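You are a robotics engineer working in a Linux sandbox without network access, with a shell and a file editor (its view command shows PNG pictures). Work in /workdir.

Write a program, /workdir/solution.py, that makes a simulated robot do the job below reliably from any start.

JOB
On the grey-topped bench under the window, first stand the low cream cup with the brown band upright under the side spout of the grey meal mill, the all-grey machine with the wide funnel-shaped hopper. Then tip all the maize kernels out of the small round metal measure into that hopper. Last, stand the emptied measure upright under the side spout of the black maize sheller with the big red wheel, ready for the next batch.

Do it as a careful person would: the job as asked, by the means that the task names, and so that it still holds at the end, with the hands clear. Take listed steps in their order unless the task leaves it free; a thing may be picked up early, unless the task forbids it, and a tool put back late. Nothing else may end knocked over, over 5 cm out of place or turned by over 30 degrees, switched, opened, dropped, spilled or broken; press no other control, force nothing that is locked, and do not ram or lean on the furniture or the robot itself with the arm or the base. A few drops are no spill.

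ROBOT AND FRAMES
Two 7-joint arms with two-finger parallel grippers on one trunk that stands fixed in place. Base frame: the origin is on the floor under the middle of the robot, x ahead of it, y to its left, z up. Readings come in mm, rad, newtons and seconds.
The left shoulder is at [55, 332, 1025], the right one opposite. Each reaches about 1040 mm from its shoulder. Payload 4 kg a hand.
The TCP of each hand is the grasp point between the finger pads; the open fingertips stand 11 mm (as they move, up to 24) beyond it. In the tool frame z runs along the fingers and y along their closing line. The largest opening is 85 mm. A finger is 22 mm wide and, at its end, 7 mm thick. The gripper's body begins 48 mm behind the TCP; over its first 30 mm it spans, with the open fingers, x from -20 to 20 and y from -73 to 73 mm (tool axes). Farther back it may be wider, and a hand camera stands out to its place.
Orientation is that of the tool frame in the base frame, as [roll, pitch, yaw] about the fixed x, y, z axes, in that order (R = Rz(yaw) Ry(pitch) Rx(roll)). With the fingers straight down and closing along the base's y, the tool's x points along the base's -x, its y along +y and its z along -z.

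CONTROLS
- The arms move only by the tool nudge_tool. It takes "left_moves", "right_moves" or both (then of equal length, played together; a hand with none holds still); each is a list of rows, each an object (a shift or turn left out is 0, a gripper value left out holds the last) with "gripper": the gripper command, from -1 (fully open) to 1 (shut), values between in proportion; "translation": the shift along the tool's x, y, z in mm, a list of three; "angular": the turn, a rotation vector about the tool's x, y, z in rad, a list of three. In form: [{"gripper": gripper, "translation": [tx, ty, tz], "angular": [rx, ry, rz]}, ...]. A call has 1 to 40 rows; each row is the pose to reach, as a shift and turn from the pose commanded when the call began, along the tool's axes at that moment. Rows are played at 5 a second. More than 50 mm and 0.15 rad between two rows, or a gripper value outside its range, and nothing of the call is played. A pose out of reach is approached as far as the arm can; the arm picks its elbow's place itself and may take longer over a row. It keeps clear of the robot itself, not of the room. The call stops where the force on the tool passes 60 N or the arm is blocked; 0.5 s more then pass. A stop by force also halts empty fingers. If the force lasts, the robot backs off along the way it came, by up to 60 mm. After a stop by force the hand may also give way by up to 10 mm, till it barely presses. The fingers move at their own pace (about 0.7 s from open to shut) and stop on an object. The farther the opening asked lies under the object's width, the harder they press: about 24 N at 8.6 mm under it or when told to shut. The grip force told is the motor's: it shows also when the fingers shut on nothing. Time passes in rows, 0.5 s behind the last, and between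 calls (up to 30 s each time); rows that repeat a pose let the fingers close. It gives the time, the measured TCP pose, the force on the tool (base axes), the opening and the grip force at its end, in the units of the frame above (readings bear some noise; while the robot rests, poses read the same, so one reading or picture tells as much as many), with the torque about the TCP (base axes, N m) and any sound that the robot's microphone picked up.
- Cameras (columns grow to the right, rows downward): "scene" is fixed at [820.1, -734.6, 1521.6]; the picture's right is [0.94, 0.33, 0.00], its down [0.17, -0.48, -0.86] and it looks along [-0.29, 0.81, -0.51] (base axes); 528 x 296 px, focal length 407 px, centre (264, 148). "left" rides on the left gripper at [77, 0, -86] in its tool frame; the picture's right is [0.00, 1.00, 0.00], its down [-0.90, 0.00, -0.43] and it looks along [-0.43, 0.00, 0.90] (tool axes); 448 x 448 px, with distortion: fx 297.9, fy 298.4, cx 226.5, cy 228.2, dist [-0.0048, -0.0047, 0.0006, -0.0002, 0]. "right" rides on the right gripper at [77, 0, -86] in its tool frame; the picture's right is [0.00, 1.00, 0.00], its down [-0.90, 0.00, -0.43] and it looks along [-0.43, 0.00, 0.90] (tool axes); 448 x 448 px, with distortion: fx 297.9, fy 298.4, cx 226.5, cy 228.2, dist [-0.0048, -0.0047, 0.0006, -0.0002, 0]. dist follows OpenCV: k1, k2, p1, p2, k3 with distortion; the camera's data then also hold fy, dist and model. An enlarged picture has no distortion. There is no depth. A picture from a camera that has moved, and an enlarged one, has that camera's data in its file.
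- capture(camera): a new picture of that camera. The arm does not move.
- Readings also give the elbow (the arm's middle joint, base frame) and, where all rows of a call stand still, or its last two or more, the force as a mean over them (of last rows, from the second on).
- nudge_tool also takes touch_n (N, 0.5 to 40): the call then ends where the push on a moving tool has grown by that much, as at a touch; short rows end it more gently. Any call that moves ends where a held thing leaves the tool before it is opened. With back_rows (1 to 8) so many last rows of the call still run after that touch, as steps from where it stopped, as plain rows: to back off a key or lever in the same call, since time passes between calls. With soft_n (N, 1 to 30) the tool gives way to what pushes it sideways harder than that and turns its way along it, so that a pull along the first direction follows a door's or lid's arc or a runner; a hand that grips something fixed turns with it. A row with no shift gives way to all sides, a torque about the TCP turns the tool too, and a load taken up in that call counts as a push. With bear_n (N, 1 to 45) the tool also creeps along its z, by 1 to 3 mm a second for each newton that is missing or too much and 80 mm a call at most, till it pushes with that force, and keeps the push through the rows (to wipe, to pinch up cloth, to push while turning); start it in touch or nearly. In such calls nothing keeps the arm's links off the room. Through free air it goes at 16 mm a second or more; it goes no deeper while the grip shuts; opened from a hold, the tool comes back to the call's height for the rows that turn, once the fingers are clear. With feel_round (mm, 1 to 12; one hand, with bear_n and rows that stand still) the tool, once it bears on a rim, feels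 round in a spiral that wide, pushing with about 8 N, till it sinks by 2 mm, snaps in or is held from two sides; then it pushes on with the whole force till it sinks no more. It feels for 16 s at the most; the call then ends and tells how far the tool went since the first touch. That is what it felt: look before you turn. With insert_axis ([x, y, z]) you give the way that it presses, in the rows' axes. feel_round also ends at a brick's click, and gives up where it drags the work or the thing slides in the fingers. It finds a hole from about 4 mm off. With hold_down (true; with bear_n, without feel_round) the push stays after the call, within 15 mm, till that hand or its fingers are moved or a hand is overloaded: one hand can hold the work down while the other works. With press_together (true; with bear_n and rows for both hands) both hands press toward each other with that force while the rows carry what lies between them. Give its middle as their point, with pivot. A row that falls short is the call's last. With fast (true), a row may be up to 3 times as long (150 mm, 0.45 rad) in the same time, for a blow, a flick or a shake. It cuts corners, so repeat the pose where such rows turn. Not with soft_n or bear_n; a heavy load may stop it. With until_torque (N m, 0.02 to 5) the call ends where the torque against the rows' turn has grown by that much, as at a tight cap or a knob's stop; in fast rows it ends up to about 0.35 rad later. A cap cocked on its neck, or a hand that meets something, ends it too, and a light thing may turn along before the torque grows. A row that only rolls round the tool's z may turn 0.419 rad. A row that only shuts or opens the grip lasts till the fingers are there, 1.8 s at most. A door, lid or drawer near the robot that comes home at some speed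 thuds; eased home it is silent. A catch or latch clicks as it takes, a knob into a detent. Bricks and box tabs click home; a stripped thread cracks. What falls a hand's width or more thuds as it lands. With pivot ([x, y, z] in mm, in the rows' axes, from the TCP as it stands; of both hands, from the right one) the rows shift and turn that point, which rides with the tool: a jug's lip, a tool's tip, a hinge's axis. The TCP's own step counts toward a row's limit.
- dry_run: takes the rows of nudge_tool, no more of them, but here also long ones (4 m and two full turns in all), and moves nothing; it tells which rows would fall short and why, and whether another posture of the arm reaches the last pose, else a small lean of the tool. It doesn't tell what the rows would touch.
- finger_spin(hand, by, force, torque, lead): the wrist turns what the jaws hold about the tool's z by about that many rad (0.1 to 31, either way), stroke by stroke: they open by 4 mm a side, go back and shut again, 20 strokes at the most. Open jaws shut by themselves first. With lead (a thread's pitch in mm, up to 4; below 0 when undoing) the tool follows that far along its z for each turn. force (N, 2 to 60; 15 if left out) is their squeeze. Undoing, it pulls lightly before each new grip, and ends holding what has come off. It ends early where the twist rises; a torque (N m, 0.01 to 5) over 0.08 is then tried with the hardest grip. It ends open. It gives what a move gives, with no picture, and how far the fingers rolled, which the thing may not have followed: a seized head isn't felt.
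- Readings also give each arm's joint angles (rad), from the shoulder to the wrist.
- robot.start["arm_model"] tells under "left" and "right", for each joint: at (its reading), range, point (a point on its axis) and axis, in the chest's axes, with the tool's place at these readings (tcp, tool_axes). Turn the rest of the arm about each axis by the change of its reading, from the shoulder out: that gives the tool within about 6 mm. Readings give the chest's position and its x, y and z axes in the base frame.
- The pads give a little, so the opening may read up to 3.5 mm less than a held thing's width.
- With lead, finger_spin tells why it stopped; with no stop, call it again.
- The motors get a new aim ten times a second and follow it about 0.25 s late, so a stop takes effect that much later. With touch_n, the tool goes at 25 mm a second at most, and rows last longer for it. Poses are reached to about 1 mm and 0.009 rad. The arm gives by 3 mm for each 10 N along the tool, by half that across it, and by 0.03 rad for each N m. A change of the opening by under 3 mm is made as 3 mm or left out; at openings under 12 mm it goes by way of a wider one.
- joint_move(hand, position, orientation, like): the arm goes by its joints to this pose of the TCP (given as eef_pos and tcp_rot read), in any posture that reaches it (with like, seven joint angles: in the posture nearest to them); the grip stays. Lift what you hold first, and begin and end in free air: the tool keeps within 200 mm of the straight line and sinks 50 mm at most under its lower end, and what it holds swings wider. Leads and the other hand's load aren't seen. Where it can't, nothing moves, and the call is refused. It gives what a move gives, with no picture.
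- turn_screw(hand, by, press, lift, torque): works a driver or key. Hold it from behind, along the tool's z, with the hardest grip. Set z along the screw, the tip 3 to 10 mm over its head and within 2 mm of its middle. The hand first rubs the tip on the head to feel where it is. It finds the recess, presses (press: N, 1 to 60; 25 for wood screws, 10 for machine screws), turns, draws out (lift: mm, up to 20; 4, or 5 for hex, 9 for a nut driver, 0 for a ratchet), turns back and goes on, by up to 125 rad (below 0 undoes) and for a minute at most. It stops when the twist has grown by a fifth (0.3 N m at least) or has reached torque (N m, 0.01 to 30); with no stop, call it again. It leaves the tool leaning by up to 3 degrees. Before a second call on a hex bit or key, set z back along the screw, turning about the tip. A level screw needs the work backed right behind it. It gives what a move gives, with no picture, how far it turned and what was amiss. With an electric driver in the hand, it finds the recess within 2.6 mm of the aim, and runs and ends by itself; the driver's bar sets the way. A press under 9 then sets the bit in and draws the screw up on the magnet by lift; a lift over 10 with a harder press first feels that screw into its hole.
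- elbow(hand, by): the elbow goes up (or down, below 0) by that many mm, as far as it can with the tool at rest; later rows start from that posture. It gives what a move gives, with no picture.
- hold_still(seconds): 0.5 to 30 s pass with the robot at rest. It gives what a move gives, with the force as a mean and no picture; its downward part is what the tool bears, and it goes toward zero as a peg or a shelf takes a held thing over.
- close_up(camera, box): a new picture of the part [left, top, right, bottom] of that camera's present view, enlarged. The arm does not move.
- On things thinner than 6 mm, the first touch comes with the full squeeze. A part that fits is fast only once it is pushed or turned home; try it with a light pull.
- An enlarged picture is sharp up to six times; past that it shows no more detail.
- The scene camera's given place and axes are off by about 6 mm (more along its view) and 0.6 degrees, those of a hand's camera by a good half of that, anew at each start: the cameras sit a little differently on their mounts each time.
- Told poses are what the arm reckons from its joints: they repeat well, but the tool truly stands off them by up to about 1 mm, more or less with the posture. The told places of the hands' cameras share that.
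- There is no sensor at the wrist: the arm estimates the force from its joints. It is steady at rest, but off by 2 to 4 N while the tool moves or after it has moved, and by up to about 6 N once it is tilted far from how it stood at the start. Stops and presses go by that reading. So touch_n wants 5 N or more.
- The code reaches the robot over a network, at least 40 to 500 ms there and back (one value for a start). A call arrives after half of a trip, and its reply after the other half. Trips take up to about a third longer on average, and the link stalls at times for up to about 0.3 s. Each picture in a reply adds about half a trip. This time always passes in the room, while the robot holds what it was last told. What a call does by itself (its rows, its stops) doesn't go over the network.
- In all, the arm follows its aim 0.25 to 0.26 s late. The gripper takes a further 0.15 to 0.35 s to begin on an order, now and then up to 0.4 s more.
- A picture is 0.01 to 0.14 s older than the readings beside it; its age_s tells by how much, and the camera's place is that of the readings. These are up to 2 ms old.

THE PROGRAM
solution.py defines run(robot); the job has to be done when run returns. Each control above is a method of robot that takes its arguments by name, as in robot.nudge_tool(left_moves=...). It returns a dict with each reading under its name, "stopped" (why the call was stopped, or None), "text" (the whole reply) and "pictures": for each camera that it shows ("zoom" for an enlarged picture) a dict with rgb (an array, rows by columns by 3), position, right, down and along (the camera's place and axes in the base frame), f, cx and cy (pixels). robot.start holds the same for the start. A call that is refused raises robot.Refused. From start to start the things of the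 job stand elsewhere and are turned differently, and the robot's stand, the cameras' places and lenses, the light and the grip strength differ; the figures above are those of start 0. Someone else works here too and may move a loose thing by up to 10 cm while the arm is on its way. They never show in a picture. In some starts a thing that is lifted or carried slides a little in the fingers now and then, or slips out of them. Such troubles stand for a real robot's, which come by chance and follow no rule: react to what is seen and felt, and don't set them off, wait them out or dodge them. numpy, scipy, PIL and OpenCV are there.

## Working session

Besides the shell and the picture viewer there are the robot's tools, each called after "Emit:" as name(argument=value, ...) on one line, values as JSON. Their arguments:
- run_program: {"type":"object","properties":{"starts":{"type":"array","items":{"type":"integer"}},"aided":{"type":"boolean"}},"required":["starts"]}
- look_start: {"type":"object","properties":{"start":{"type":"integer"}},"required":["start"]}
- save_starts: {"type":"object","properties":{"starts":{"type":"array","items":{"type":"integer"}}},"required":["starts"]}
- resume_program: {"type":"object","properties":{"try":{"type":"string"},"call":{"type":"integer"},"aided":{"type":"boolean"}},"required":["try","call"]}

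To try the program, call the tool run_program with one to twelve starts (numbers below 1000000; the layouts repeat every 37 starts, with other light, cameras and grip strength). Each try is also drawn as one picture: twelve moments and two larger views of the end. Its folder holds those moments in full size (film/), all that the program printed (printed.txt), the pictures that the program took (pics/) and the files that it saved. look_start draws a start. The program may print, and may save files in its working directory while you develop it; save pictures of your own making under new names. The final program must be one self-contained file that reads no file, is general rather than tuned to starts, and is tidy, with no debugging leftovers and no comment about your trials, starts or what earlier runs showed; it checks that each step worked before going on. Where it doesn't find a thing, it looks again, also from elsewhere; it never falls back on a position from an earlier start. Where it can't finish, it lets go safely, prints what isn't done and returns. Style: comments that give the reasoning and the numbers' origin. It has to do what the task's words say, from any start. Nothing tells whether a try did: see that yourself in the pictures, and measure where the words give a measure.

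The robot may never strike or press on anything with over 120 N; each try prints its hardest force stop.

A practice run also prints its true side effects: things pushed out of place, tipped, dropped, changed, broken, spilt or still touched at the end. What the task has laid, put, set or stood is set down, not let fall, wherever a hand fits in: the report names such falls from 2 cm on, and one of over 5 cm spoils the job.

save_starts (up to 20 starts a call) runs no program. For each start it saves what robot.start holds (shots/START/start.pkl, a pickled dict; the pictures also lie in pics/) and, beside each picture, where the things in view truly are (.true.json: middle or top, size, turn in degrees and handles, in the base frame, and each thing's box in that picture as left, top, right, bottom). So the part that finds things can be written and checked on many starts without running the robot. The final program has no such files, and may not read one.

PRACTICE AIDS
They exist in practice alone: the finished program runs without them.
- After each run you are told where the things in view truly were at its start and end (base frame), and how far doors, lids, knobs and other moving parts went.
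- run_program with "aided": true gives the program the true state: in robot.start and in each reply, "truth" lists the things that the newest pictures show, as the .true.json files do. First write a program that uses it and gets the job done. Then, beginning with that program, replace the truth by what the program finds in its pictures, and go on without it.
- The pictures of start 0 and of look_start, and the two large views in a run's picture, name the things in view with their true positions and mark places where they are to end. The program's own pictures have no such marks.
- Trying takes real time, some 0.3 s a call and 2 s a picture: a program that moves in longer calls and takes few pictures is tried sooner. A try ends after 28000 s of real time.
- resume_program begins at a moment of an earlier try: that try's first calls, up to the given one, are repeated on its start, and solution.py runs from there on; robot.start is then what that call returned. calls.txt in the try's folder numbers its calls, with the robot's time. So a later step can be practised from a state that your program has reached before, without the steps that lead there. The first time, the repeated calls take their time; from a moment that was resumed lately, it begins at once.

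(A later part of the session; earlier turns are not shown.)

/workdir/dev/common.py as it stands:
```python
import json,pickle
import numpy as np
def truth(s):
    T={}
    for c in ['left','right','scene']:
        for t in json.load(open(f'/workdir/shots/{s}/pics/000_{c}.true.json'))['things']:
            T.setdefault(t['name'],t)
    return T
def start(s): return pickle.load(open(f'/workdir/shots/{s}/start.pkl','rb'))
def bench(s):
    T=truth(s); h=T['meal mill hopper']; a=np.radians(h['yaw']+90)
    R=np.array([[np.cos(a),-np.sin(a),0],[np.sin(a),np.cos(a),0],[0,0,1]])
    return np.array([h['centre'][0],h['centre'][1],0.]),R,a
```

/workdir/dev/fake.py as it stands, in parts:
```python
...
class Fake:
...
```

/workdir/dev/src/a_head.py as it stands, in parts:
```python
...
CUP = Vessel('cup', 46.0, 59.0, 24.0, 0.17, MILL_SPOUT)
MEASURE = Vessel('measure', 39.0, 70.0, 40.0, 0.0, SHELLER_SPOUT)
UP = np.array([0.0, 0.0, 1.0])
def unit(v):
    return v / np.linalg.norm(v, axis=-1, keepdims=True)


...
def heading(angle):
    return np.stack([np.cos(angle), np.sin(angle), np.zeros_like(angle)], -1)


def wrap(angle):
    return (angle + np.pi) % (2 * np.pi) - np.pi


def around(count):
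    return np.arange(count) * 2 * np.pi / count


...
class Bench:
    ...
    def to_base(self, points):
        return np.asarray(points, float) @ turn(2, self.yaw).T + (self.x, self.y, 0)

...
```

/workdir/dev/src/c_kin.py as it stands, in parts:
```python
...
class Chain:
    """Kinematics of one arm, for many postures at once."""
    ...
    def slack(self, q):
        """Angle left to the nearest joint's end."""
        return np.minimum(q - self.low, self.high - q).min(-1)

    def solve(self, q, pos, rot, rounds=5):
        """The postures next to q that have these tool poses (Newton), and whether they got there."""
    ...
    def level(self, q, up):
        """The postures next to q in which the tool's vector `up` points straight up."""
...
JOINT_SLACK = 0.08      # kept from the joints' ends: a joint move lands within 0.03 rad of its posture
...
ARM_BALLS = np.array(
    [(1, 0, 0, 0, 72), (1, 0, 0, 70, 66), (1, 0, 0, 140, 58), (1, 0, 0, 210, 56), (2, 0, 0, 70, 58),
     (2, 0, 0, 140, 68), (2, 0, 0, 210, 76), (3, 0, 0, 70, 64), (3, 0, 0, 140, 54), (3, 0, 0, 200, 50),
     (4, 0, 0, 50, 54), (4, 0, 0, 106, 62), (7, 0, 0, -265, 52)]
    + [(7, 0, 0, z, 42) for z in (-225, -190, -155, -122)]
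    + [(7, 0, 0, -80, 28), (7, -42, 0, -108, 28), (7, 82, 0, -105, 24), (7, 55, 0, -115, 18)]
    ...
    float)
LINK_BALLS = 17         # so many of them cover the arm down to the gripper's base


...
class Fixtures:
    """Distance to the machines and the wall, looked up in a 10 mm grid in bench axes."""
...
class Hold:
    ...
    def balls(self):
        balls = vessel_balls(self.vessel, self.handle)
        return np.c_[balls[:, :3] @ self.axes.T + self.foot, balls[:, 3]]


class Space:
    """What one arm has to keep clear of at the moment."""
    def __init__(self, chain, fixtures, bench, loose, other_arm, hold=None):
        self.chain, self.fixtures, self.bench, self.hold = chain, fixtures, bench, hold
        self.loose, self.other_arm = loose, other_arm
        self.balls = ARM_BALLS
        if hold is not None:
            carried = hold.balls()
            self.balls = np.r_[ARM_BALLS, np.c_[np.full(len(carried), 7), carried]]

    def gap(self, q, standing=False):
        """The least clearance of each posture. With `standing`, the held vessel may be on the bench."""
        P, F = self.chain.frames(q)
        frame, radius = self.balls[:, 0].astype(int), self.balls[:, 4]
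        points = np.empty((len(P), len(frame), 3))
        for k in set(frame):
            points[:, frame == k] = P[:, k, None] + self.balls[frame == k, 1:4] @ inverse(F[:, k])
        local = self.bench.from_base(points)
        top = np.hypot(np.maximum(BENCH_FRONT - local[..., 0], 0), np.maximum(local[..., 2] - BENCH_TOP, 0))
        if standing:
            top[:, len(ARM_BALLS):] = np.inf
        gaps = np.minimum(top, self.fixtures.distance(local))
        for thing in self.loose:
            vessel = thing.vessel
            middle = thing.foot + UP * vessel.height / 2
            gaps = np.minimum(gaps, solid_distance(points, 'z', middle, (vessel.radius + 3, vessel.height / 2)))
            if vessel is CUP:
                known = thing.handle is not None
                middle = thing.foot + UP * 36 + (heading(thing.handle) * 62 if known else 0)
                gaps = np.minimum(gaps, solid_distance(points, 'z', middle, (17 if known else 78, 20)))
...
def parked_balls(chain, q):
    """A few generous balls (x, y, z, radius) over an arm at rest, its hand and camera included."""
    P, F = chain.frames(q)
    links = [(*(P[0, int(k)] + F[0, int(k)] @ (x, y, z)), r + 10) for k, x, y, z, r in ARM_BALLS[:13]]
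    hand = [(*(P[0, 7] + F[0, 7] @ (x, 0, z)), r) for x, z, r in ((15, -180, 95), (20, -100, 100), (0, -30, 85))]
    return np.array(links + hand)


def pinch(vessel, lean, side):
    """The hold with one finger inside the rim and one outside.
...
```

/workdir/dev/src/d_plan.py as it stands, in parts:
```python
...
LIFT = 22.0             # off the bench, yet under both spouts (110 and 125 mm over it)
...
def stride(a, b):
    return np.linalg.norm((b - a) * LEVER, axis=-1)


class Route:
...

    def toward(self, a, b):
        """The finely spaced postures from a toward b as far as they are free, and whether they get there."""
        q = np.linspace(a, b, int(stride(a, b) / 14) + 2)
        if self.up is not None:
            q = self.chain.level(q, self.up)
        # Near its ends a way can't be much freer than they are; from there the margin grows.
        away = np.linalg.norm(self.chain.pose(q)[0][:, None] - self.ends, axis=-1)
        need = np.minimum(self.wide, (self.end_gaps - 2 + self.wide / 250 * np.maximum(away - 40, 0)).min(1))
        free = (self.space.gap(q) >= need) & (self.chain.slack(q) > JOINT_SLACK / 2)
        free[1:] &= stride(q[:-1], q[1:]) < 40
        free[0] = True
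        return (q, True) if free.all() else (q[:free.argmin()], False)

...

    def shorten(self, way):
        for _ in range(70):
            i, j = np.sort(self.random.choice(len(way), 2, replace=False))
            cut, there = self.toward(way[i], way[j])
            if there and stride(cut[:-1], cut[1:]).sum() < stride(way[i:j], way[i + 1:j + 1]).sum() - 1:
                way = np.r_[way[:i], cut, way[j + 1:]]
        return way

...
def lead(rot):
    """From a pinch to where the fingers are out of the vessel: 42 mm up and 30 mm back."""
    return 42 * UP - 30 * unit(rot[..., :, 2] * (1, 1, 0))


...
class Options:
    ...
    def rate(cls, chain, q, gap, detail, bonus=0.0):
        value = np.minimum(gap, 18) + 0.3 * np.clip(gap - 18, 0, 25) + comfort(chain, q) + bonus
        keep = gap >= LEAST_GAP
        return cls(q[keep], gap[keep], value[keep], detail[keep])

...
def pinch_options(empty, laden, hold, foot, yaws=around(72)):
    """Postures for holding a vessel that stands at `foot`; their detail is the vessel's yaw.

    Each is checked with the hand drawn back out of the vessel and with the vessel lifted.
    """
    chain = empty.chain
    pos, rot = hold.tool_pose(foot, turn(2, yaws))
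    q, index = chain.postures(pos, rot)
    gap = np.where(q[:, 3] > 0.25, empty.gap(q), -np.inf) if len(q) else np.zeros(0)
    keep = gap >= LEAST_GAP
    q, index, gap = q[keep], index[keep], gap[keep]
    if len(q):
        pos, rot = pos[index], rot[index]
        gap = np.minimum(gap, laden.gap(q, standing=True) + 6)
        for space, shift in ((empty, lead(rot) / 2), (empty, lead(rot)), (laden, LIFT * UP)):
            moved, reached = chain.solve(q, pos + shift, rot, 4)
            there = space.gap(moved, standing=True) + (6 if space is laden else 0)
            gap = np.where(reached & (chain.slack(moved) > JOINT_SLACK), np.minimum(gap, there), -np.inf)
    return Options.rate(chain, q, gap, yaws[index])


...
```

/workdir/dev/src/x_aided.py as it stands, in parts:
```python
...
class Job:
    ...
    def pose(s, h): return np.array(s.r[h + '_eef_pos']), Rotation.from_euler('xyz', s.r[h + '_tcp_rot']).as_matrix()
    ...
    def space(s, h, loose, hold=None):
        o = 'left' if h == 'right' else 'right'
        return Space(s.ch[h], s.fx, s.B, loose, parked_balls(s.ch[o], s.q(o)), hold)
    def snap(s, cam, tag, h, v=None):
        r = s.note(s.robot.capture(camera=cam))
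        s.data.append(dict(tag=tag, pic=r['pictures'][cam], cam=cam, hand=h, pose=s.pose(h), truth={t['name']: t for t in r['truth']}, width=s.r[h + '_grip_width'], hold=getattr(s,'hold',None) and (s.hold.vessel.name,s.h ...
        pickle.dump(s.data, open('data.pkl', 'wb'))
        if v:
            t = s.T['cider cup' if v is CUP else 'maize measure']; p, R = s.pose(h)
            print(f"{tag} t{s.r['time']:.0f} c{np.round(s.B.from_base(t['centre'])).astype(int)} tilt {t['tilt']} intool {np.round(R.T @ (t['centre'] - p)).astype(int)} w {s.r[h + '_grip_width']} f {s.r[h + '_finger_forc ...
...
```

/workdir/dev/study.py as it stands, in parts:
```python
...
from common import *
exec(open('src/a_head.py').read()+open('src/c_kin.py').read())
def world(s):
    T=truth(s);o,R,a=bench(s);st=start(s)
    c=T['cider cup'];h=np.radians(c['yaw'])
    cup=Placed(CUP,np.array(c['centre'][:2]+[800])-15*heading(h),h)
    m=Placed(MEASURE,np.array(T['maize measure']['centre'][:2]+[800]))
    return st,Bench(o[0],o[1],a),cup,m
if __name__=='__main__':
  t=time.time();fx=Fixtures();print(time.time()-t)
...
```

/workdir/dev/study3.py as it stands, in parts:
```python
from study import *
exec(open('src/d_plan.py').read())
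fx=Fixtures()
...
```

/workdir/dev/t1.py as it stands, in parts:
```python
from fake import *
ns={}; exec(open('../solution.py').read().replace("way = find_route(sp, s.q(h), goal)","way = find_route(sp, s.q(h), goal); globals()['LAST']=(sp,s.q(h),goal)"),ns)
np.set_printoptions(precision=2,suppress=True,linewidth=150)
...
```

View /workdir/dev/m.png

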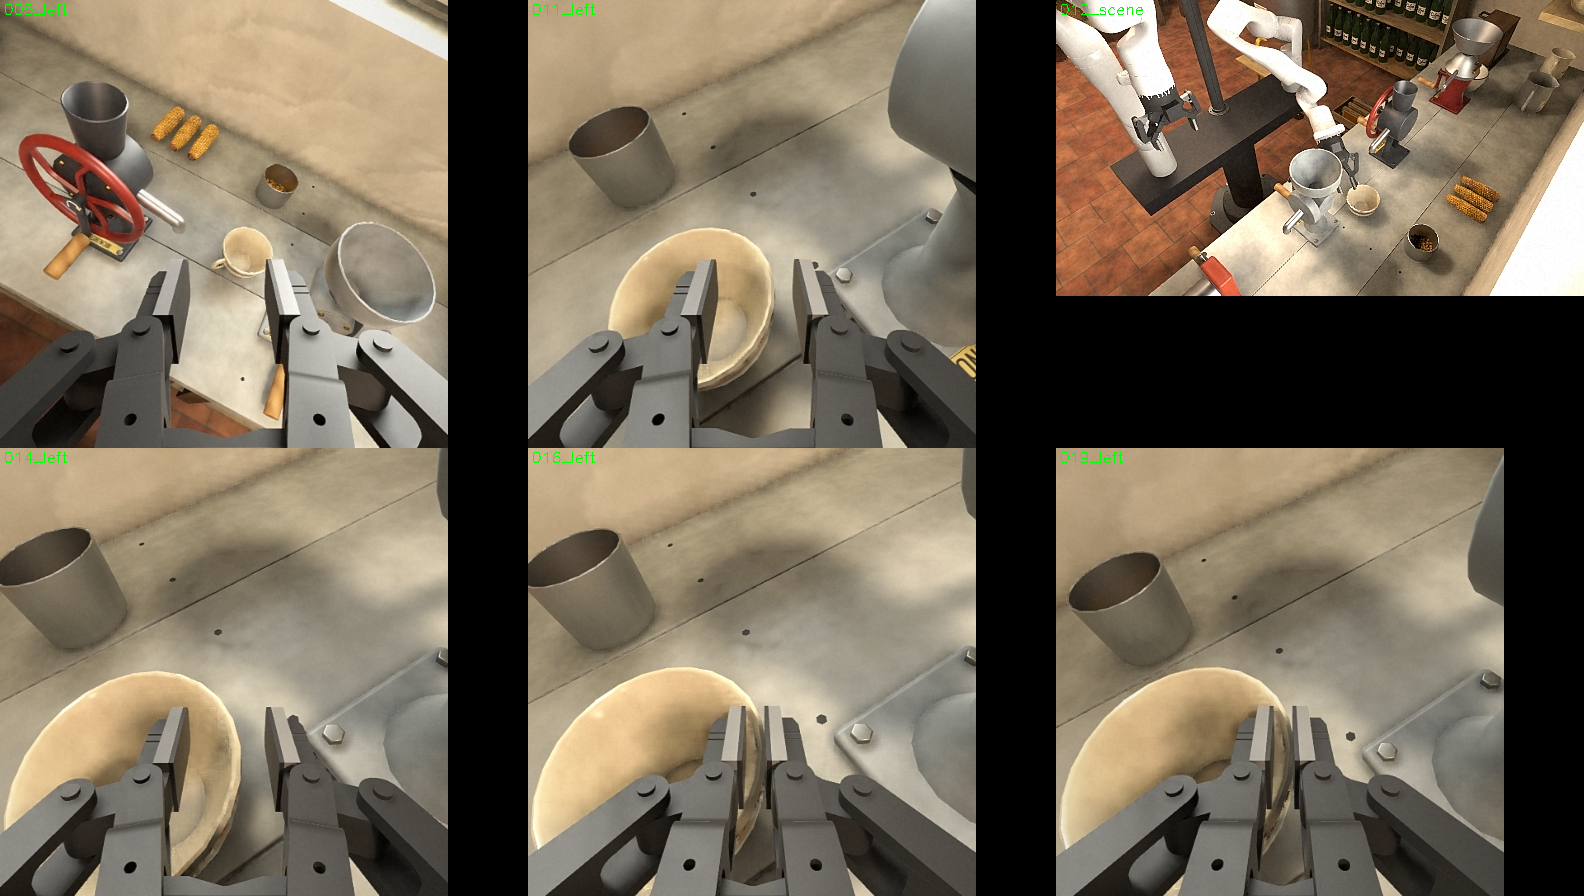

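```bash
cd /workdir/dev; python3 - <<'E'
import re
s=open('src/c_kin.py').read()
s=s.replace('''            self.balls = np.r_[ARM_BALLS, np.c_[np.full(len(carried), 7), carried]]
''','''            self.balls = np.r_[ARM_BALLS, np.c_[np.full(len(carried), 7), carried]]
            fingers = (self.balls[:, 3] > -30) & (np.arange(len(self.balls)) < len(ARM_BALLS))
            fingers &= self.balls[:, 0] == 7
            self.balls[fingers, 2] -= 12 * np.sign(self.balls[fingers, 2])      # shut on the wall
''')
s=s.replace('''        if standing:
            top[:, len(ARM_BALLS):] = np.inf
''','''        # The bench's height is known exactly, so a vessel may be carried low: 15 mm up counts as close,
        # 21 mm as well clear.
        held = np.s_[len(ARM_BALLS):]
        top[:, held] = np.inf if standing else radius[held] + 5 * (top[:, held] - radius[held] - 14)
''')
s=s.replace("LINK_BALLS = 17         # so many of them cover the arm down to the gripper's base\n","")
open('src/c_kin.py','w').write(s)
s=open('src/d_plan.py').read()
a=s.index('    def toward(self');b=s.index('    def shorten(')
s=s[:a]+'''    def free_run(self, q):
        """For lines (..., steps, 7) of finely spaced postures: how many of each are free from its start."""
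        flat = q.reshape(-1, 7)
        # Near its ends a way can't be much freer than they are; from there the margin grows.
        away = np.linalg.norm(self.chain.pose(flat)[0][:, None] - self.ends, axis=-1)
        need = np.minimum(self.wide, (self.end_gaps - 2 + self.wide / 250 * np.maximum(away - 40, 0)).min(1))
        free = ((self.space.gap(flat) >= need) & (self.chain.slack(flat) > JOINT_SLACK / 2)).reshape(q.shape[:-1])
        free[..., 1:] &= stride(q[..., :-1, :], q[..., 1:, :]) < 60
        free[..., 0] = True
        return np.cumprod(free, -1).sum(-1)

    def toward(self, a, b):
        """The postures from a toward b as far as they are free, and whether they get there."""
        q = np.linspace(a, b, int(stride(a, b) / 14) + 2)
        if self.up is not None:
            q = self.chain.level(q, self.up)
        count = self.free_run(q)
        return q[:count], count == len(q)

    def spokes(self, node):
        """Straight tool moves on from a node, level or rising: these find the way out of a slot."""
        flat = heading(around(8) + self.random.uniform(0, 1))
        directions = np.r_[flat, unit(flat + 0.4 * UP), unit(flat + 1.2 * UP), UP[None]]
        pos, rot = self.chain.pose(node[-1])
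        lines = [np.tile(node[-1], (len(directions), 1))]
        for distance in range(10, 220, 10):
            lines.append(self.chain.solve(lines[-1], pos + distance * directions, rot, 1)[0])
        lines = np.stack(lines, 1)
        counts = self.free_run(lines)
        if self.up is not None:
            counts = np.minimum(counts, np.cumprod(self.chain.pose(lines.reshape(-1, 7))[1][:, 2].dot(self.up)
                                                   .reshape(len(lines), -1) > 0.999, 1).sum(1))
        return [np.r_[node, lines[k, 1:counts[k] * 5 // 6]] for k in np.argsort(-counts)[:10] if counts[k] > 3]

    def search(self, rounds=200):
        way, there = self.toward(self.start, self.goal)
        if there:
            return way
        # A node is the whole way to it from its tree's root.
        trees = [[root[None]] + self.spokes(root[None]) for root in (self.start, self.goal)]

        def grow(tree, target):
            nearest = tree[(stride(np.array([node[-1] for node in tree]), target)
                            * self.random.uniform(1, 1.5, len(tree))).argmin()]
            way, there = self.toward(nearest[-1], target)
            way = way if there else way[:max(1, len(way) * 3 // 4)]
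            node = np.r_[nearest, way[1:]]
            if len(way) > 2:
                tree.append(node)
            return node, there

        for k in range(rounds):
            tree, other = trees[k % 2], trees[1 - k % 2]
            if k % 10 in (4, 5):
                tree += self.spokes(tree[self.random.integers(len(tree))])
            if k % 4 < 2:
                first = tree[self.random.integers(len(tree))]
            else:
                share = self.random.uniform(-0.1, 1.1)
                target = self.start + share * (self.goal - self.start) + self.random.normal(0, 0.2 + k / rounds, 7)
                first, _ = grow(tree, np.clip(target, self.chain.low + 0.15, self.chain.high - 0.15))
            second, there = grow(other, first[-1])
            if there:
                way = np.r_[first, second[-2::-1]]
                return self.shorten(way[::-1] if k % 2 else way)
        return None

'''+s[b:]
s=s.replace("laden.gap(q, standing=True) + 6)","laden.gap(q, standing=True))").replace(" + (6 if space is laden else 0)","")
s=s.replace("value = np.minimum(gap, 18) + 0.3","value = 1.6 * np.minimum(gap, 18) + 0.3")
open('src/d_plan.py','w').write(s)
E
cat src/a_head.py src/c_kin.py src/d_plan.py src/x_aided.py > ../solution.py
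cat > t2.py <<'E'
import os; os.environ['OMP_NUM_THREADS']=os.environ['OPENBLAS_NUM_THREADS']='1'
from fake import *
import io,contextlib,re,time,traceback
from multiprocessing import Pool
def one(n):
    ns={'__name__':'__main__'}; exec(open('../solution.py').read().replace("pickle.dump(s.data, open('data.pkl', 'wb'))","pass"),ns)
    b=io.StringIO(); f=Fake(n,ns); t=time.time(); err=''
    with contextlib.redirect_stdout(b):
        try: ns['run'](f)
        except Exception as e: err='FAIL '+repr(e)[:50]
    o=b.getvalue()
    return f"{n} {err} cpu{time.time()-t:.0f} T{f.t:.0f} "+'; '.join(re.findall(r'^(?:cup|measure) (.*) tot',o,re.M))+' R '+' '.join(f'{a}/{float(b):.0f}s/{c}' for a,b,c in re.findall(r'route (\d+) pts, ([\d.]+)s, joint ([\d.]+)',o))
if __name__=='__main__':
    for l in Pool(2).imap(one,range(37)): print(l,flush=True)
E
python3 t2.py
```

```text
0 FAIL TypeError("'NoneType' object is not subscriptable" cpu5 T58 left lean 56 side 1 gaps [30. 13.] R 2/0s/1.3 3/0s/1.6 6/1s/2.5 6/0s/3.5
1 FAIL TypeError("'NoneType' object is not subscriptable" cpu6 T57 left lean 48 side -1 gaps [30.  7.] R 3/0s/1.4 4/0s/2.1 7/1s/2.7 4/0s/2.0
2 FAIL TypeError("object of type 'NoneType' has no len()" cpu9 T22 left lean 63 side -1 gaps [32. 14.] R 2/0s/1.0 3/0s/1.9
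3  cpu9 T147 right lean 56 side -1 gaps [35. 12.]; right lean 63 side -1 gaps [53. 12.] R 4/0s/2.4 4/0s/2.1 4/1s/1.9 3/0s/1.2 4/0s/2.4 4/0s/2.2 2/0s/0.8 4/0s/1.0 3/0s/1.6 4/0s/2.4
4  cpu9 T145 right lean 56 side -1 gaps [24. 13.]; right lean 63 side -1 gaps [46. 12.] R 4/0s/2.4 4/0s/2.1 3/0s/1.6 3/0s/1.3 4/0s/2.4 4/0s/2.2 2/0s/0.8 4/0s/1.0 3/0s/1.6 4/0s/2.4
5  cpu11 T143 left lean 63 side -1 gaps [19. 14.]; right lean 56 side -1 gaps [14. 11.] R 2/0s/1.4 3/0s/1.5 5/2s/2.3 5/1s/2.7 3/0s/1.8 2/0s/0.9 4/1s/1.5 5/0s/1.5 5/0s/2.4 3/0s/1.8
6  cpu11 T159 right lean 63 side -1 gaps [41. 14.]; right lean 63 side -1 gaps [55. 12.] R 3/0s/1.8 4/0s/2.1 7/1s/3.2 8/0s/3.9 3/0s/1.8 4/0s/2.2 2/0s/0.7 4/0s/0.9 4/0s/1.3 3/0s/1.8
7 FAIL TypeError("'NoneType' object is not subscriptable" cpu2 T0  R 
8  cpu13 T149 left lean 48 side -1 gaps [16.  7.]; left lean 63 side -1 gaps [29. 12.] R 2/0s/1.3 4/0s/1.5 7/5s/2.2 5/0s/3.0 2/0s/1.3 4/0s/2.2 3/0s/1.4 6/0s/1.5 5/0s/3.1 2/0s/1.3
9  cpu12 T150 left lean 63 side -1 gaps [29. 14.]; left lean 56 side -1 gaps [48. 11.] R 2/0s/1.3 3/0s/1.8 6/1s/2.4 5/0s/3.0 2/0s/1.3 3/0s/1.5 4/0s/1.4 5/2s/1.2 7/1s/3.9 2/0s/1.3
10  cpu12 T171 right lean 63 side -1 gaps [29. 14.]; left lean 56 side -1 gaps [33. 11.] R 3/0s/1.8 6/0s/3.4 7/2s/2.9 5/0s/3.0 3/0s/1.6 3/0s/1.7 5/1s/2.2 6/1s/1.7 7/0s/4.1 3/0s/1.6
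11  cpu7 T127 right lean 56 side -1 gaps [39. 13.]; right lean 56 side -1 gaps [39. 11.] R 2/0s/1.0 3/0s/1.9 2/0s/1.0 5/0s/2.9 2/0s/1.0 2/0s/1.3 3/0s/1.5 4/0s/1.3 4/0s/2.4 2/0s/1.0
12  cpu10 T135 left lean 56 side -1 gaps [16. 12.]; left lean 63 side -1 gaps [24. 13.] R 2/0s/1.3 3/0s/1.1 7/2s/2.3 4/0s/1.6 2/0s/1.3 3/0s/1.7 3/0s/1.2 4/0s/1.6 5/0s/2.4 2/0s/1.3
13  cpu9 T131 left lean 63 side -1 gaps [14. 14.]; left lean 48 side -1 gaps [29.  8.] R 2/0s/0.8 4/0s/2.0 5/2s/1.8 6/0s/3.1 2/0s/0.8 2/0s/1.2 3/0s/1.5 4/0s/1.3 3/0s/1.2 2/0s/0.8
14  cpu8 T133 right lean 56 side -1 gaps [39. 13.]; right lean 56 side -1 gaps [46. 11.] R 2/0s/1.0 4/0s/2.2 2/0s/0.9 5/0s/3.2 2/0s/1.0 3/0s/1.7 3/0s/1.5 3/0s/1.7 5/0s/2.4 2/0s/1.0
15  cpu8 T131 right lean 63 side -1 gaps [41. 14.]; right lean 56 side -1 gaps [30. 11.] R 2/0s/0.9 4/0s/2.3 2/0s/0.8 5/0s/2.9 2/0s/0.9 3/0s/1.3 3/0s/1.7 4/0s/1.3 5/0s/2.5 2/0s/0.9
16 FAIL TypeError("'NoneType' object is not subscriptable" cpu5 T63 right lean 63 side -1 gaps [34. 14.] R 4/0s/2.3 3/0s/1.9 7/1s/3.0 5/0s/2.8
17 FAIL TypeError("object of type 'NoneType' has no len()" cpu9 T23 left lean 63 side -1 gaps [21. 14.] R 3/0s/1.6 3/0s/1.5
18  cpu8 T138 right lean 56 side 1 gaps [21. 12.]; right lean 63 side -1 gaps [55. 12.] R 3/0s/2.0 4/0s/2.2 4/0s/1.0 3/0s/0.8 3/0s/2.0 4/0s/2.2 2/0s/0.8 4/0s/0.9 3/0s/1.6 3/0s/2.0
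19  cpu8 T135 right lean 56 side -1 gaps [39. 13.]; right lean 63 side -1 gaps [55. 12.] R 3/0s/1.8 4/0s/2.2 3/0s/0.5 3/0s/1.0 3/0s/1.8 4/0s/2.3 3/0s/0.7 4/0s/0.9 4/0s/1.3 3/0s/1.8
20  cpu10 T167 right lean 70 side 1 gaps [7. 9.]; right lean 56 side -1 gaps [24. 11.] R 3/0s/1.8 3/0s/1.4 8/2s/3.5 6/0s/3.3 3/0s/1.8 4/0s/2.1 5/1s/1.9 6/0s/2.1 5/0s/2.4 3/0s/1.8
21  cpu11 T142 left lean 63 side -1 gaps [29. 14.]; left lean 48 side -1 gaps [24.  9.] R 2/0s/1.1 4/0s/2.2 8/4s/2.8 6/1s/2.8 2/0s/1.1 3/0s/1.5 3/0s/1.3 5/0s/1.2 4/0s/2.3 2/0s/1.1
22  cpu8 T178 left lean 56 side 1 gaps [31. 13.]; left lean 48 side 1 gaps [37.  9.] R 3/0s/2.0 5/0s/3.0 5/1s/1.8 6/0s/3.2 3/0s/2.0 3/0s/2.0 3/0s/1.1 6/0s/3.4 8/0s/5.0 3/0s/2.0
23  cpu9 T161 right lean 70 side -1 gaps [22.  7.]; right lean 56 side -1 gaps [21. 11.] R 3/0s/1.6 5/0s/3.4 7/2s/2.6 5/0s/2.4 3/0s/1.6 4/0s/1.2 4/0s/1.6 5/0s/1.9 5/0s/2.9 3/0s/1.6
24  cpu10 T161 left lean 70 side -1 gaps [29.  6.]; left lean 63 side 1 gaps [ 7. 11.] R 3/0s/1.4 4/0s/2.0 5/2s/2.5 5/0s/2.8 3/0s/1.4 3/0s/1.6 5/1s/3.0 5/1s/2.5 5/0s/3.1 3/0s/1.4
25  cpu10 T168 left lean 48 side 1 gaps [19. 10.]; left lean 48 side 1 gaps [9. 8.] R 4/0s/2.2 3/0s/1.7 6/1s/3.0 6/0s/3.2 4/0s/2.2 4/0s/1.9 1/0s/0.6 6/1s/2.6 5/0s/3.2 4/0s/2.2
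26  cpu11 T134 right lean 56 side -1 gaps [25. 13.]; left lean 56 side -1 gaps [15. 11.] R 3/0s/2.0 4/0s/1.9 2/0s/0.7 3/0s/1.3 2/0s/1.4 5/0s/3.1 3/0s/0.9 5/3s/0.9 5/0s/2.6 2/0s/1.4
27  cpu9 T145 right lean 48 side -1 gaps [34.  7.]; right lean 48 side 1 gaps [50.  8.] R 2/0s/0.7 4/0s/2.5 5/1s/1.2 6/0s/3.9 2/0s/0.7 2/0s/1.2 2/0s/0.8 6/1s/2.0 7/0s/2.8 2/0s/0.7
28  cpu9 T170 left lean 48 side 1 gaps [36. 10.]; left lean 48 side -1 gaps [46.  8.] R 3/0s/2.0 4/0s/2.3 5/1s/2.5 6/0s/3.0 3/0s/2.0 4/0s/2.1 3/0s/1.8 5/0s/1.9 8/0s/4.9 3/0s/2.0
29  cpu13 T140 left lean 48 side -1 gaps [6. 6.]; left lean 70 side -1 gaps [29.  9.] R 2/0s/1.0 4/0s/2.1 5/5s/1.4 6/0s/3.0 2/0s/1.0 4/0s/1.6 4/0s/1.4 4/0s/1.5 5/0s/3.1 2/0s/1.0
30  cpu10 T166 left lean 48 side 1 gaps [29. 10.]; left lean 48 side 1 gaps [27.  9.] R 3/0s/2.0 3/0s/1.7 5/2s/2.9 5/0s/3.0 3/0s/2.0 3/0s/1.8 2/0s/1.0 6/0s/3.2 8/0s/4.9 3/0s/2.0
31  cpu10 T143 left lean 63 side -1 gaps [31. 14.]; left lean 56 side -1 gaps [44. 11.] R 2/0s/1.4 4/0s/1.9 7/1s/1.9 4/0s/2.3 2/0s/1.4 3/0s/1.5 3/0s/1.3 6/1s/1.7 5/0s/3.0 2/0s/1.4
32  cpu10 T165 left lean 63 side 1 gaps [12.  9.]; left lean 63 side -1 gaps [32. 13.] R 3/0s/1.4 5/0s/2.5 6/1s/1.9 6/0s/3.2 3/0s/1.4 5/0s/3.2 5/0s/1.9 6/1s/1.0 5/0s/3.3 3/0s/1.4
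33  cpu9 T135 left lean 56 side 1 gaps [39. 12.]; left lean 56 side -1 gaps [34. 11.] R 1/0s/0.6 3/0s/2.0 6/1s/3.5 7/0s/3.6 1/0s/0.6 2/0s/1.3 4/0s/0.7 5/0s/1.6 3/0s/1.5 1/0s/0.6
34  cpu13 T171 left lean 56 side -1 gaps [10. 12.]; left lean 48 side 1 gaps [44.  9.] R 3/0s/2.1 4/0s/2.3 5/1s/1.9 5/0s/2.8 3/0s/2.1 3/0s/1.9 3/0s/1.2 7/4s/3.4 6/0s/3.5 3/0s/2.1
35  cpu9 T145 right lean 56 side 1 gaps [30. 13.]; left lean 63 side -1 gaps [23. 13.] R 3/0s/2.0 5/0s/2.3 6/1s/2.3 3/0s/2.0 2/0s/1.3 4/0s/2.3 3/0s/0.9 4/0s/1.1 5/0s/3.2 2/0s/1.3
36  cpu9 T126 left lean 56 side 1 gaps [37. 12.]; left lean 56 side -1 gaps [29. 11.] R 1/0s/0.6 3/0s/2.0 6/1s/2.6 5/0s/2.1 1/0s/0.6 3/0s/1.4 3/0s/0.8 5/0s/1.6 3/0s/1.4 1/0s/0.6
```

```bash
cd /workdir/dev; cat > study4.py <<'E'
from study import *
exec(open('src/d_plan.py').read())
fx=Fixtures()
def which(sp,q,st=True):
    keep=sp.balls; r=[]
    for k in range(len(keep)):
        b=keep.copy(); b[:,4]=-1000; b[k,4]=keep[k,4]; sp.balls=b; r.append(sp.gap(q,st)[0])
    sp.balls=keep; k=int(np.argmin(r)); return (round(r[k]),k,keep[k].astype(int).tolist())
st,B,cup,m=world(11);ch=Chain(st,'right');oth=parked_balls(Chain(st,'left'),np.array(st['left_joint angles']))
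for v in (CUP,MEASURE):
  for lean in (35,48,63):
    H=pinch(v,np.radians(lean),-1);H.handle=np.pi/2
    e,l=Space(ch,fx,B,[],oth),Space(ch,fx,B,[],oth,H)
    O=pinch_options(e,l,H,B.to_base((*v.spout,800)))
    if not len(O.q): print(v.name,lean,'none'); continue
    k=O.gap.argmax();q=O.q[k];p,R=ch.pose(q)
    print(v.name,lean,O.gap[k].round(),np.degrees(wrap(O.detail[k]-B.yaw)).round(),which(e,q),which(e,ch.solve(q,p+lead(R)/2,R)[0]),which(e,ch.solve(q,p+lead(R),R)[0]),which(l,ch.solve(q,p+LIFT*UP,R)[0]))
E
python3 study4.py
```

```text
cup 35 none
cup 48 12.0 100.0 (13, 26, [7, 0, -38, -48, 21]) (16, 27, [7, 0, -27, -22, 18]) (18, 29, [7, 0, -20, 13, 12]) (12, 26, [7, 0, -38, -48, 21])
cup 63 14.0 105.0 (21, 27, [7, 0, -27, -22, 18]) (18, 27, [7, 0, -27, -22, 18]) (14, 29, [7, 0, -20, 13, 12]) (14, 27, [7, 0, -15, -22, 18])
measure 35 none
measure 48 9.0 35.0 (17, 26, [7, 0, -38, -48, 21]) (16, 27, [7, 0, -27, -22, 18]) (17, 29, [7, 0, -20, 13, 12]) (9, 27, [7, 0, -15, -22, 18])
measure 63 13.0 40.0 (27, 27, [7, 0, -27, -22, 18]) (19, 27, [7, 0, -27, -22, 18]) (13, 29, [7, 0, -20, 13, 12]) (13, 27, [7, 0, -15, -22, 18])
```

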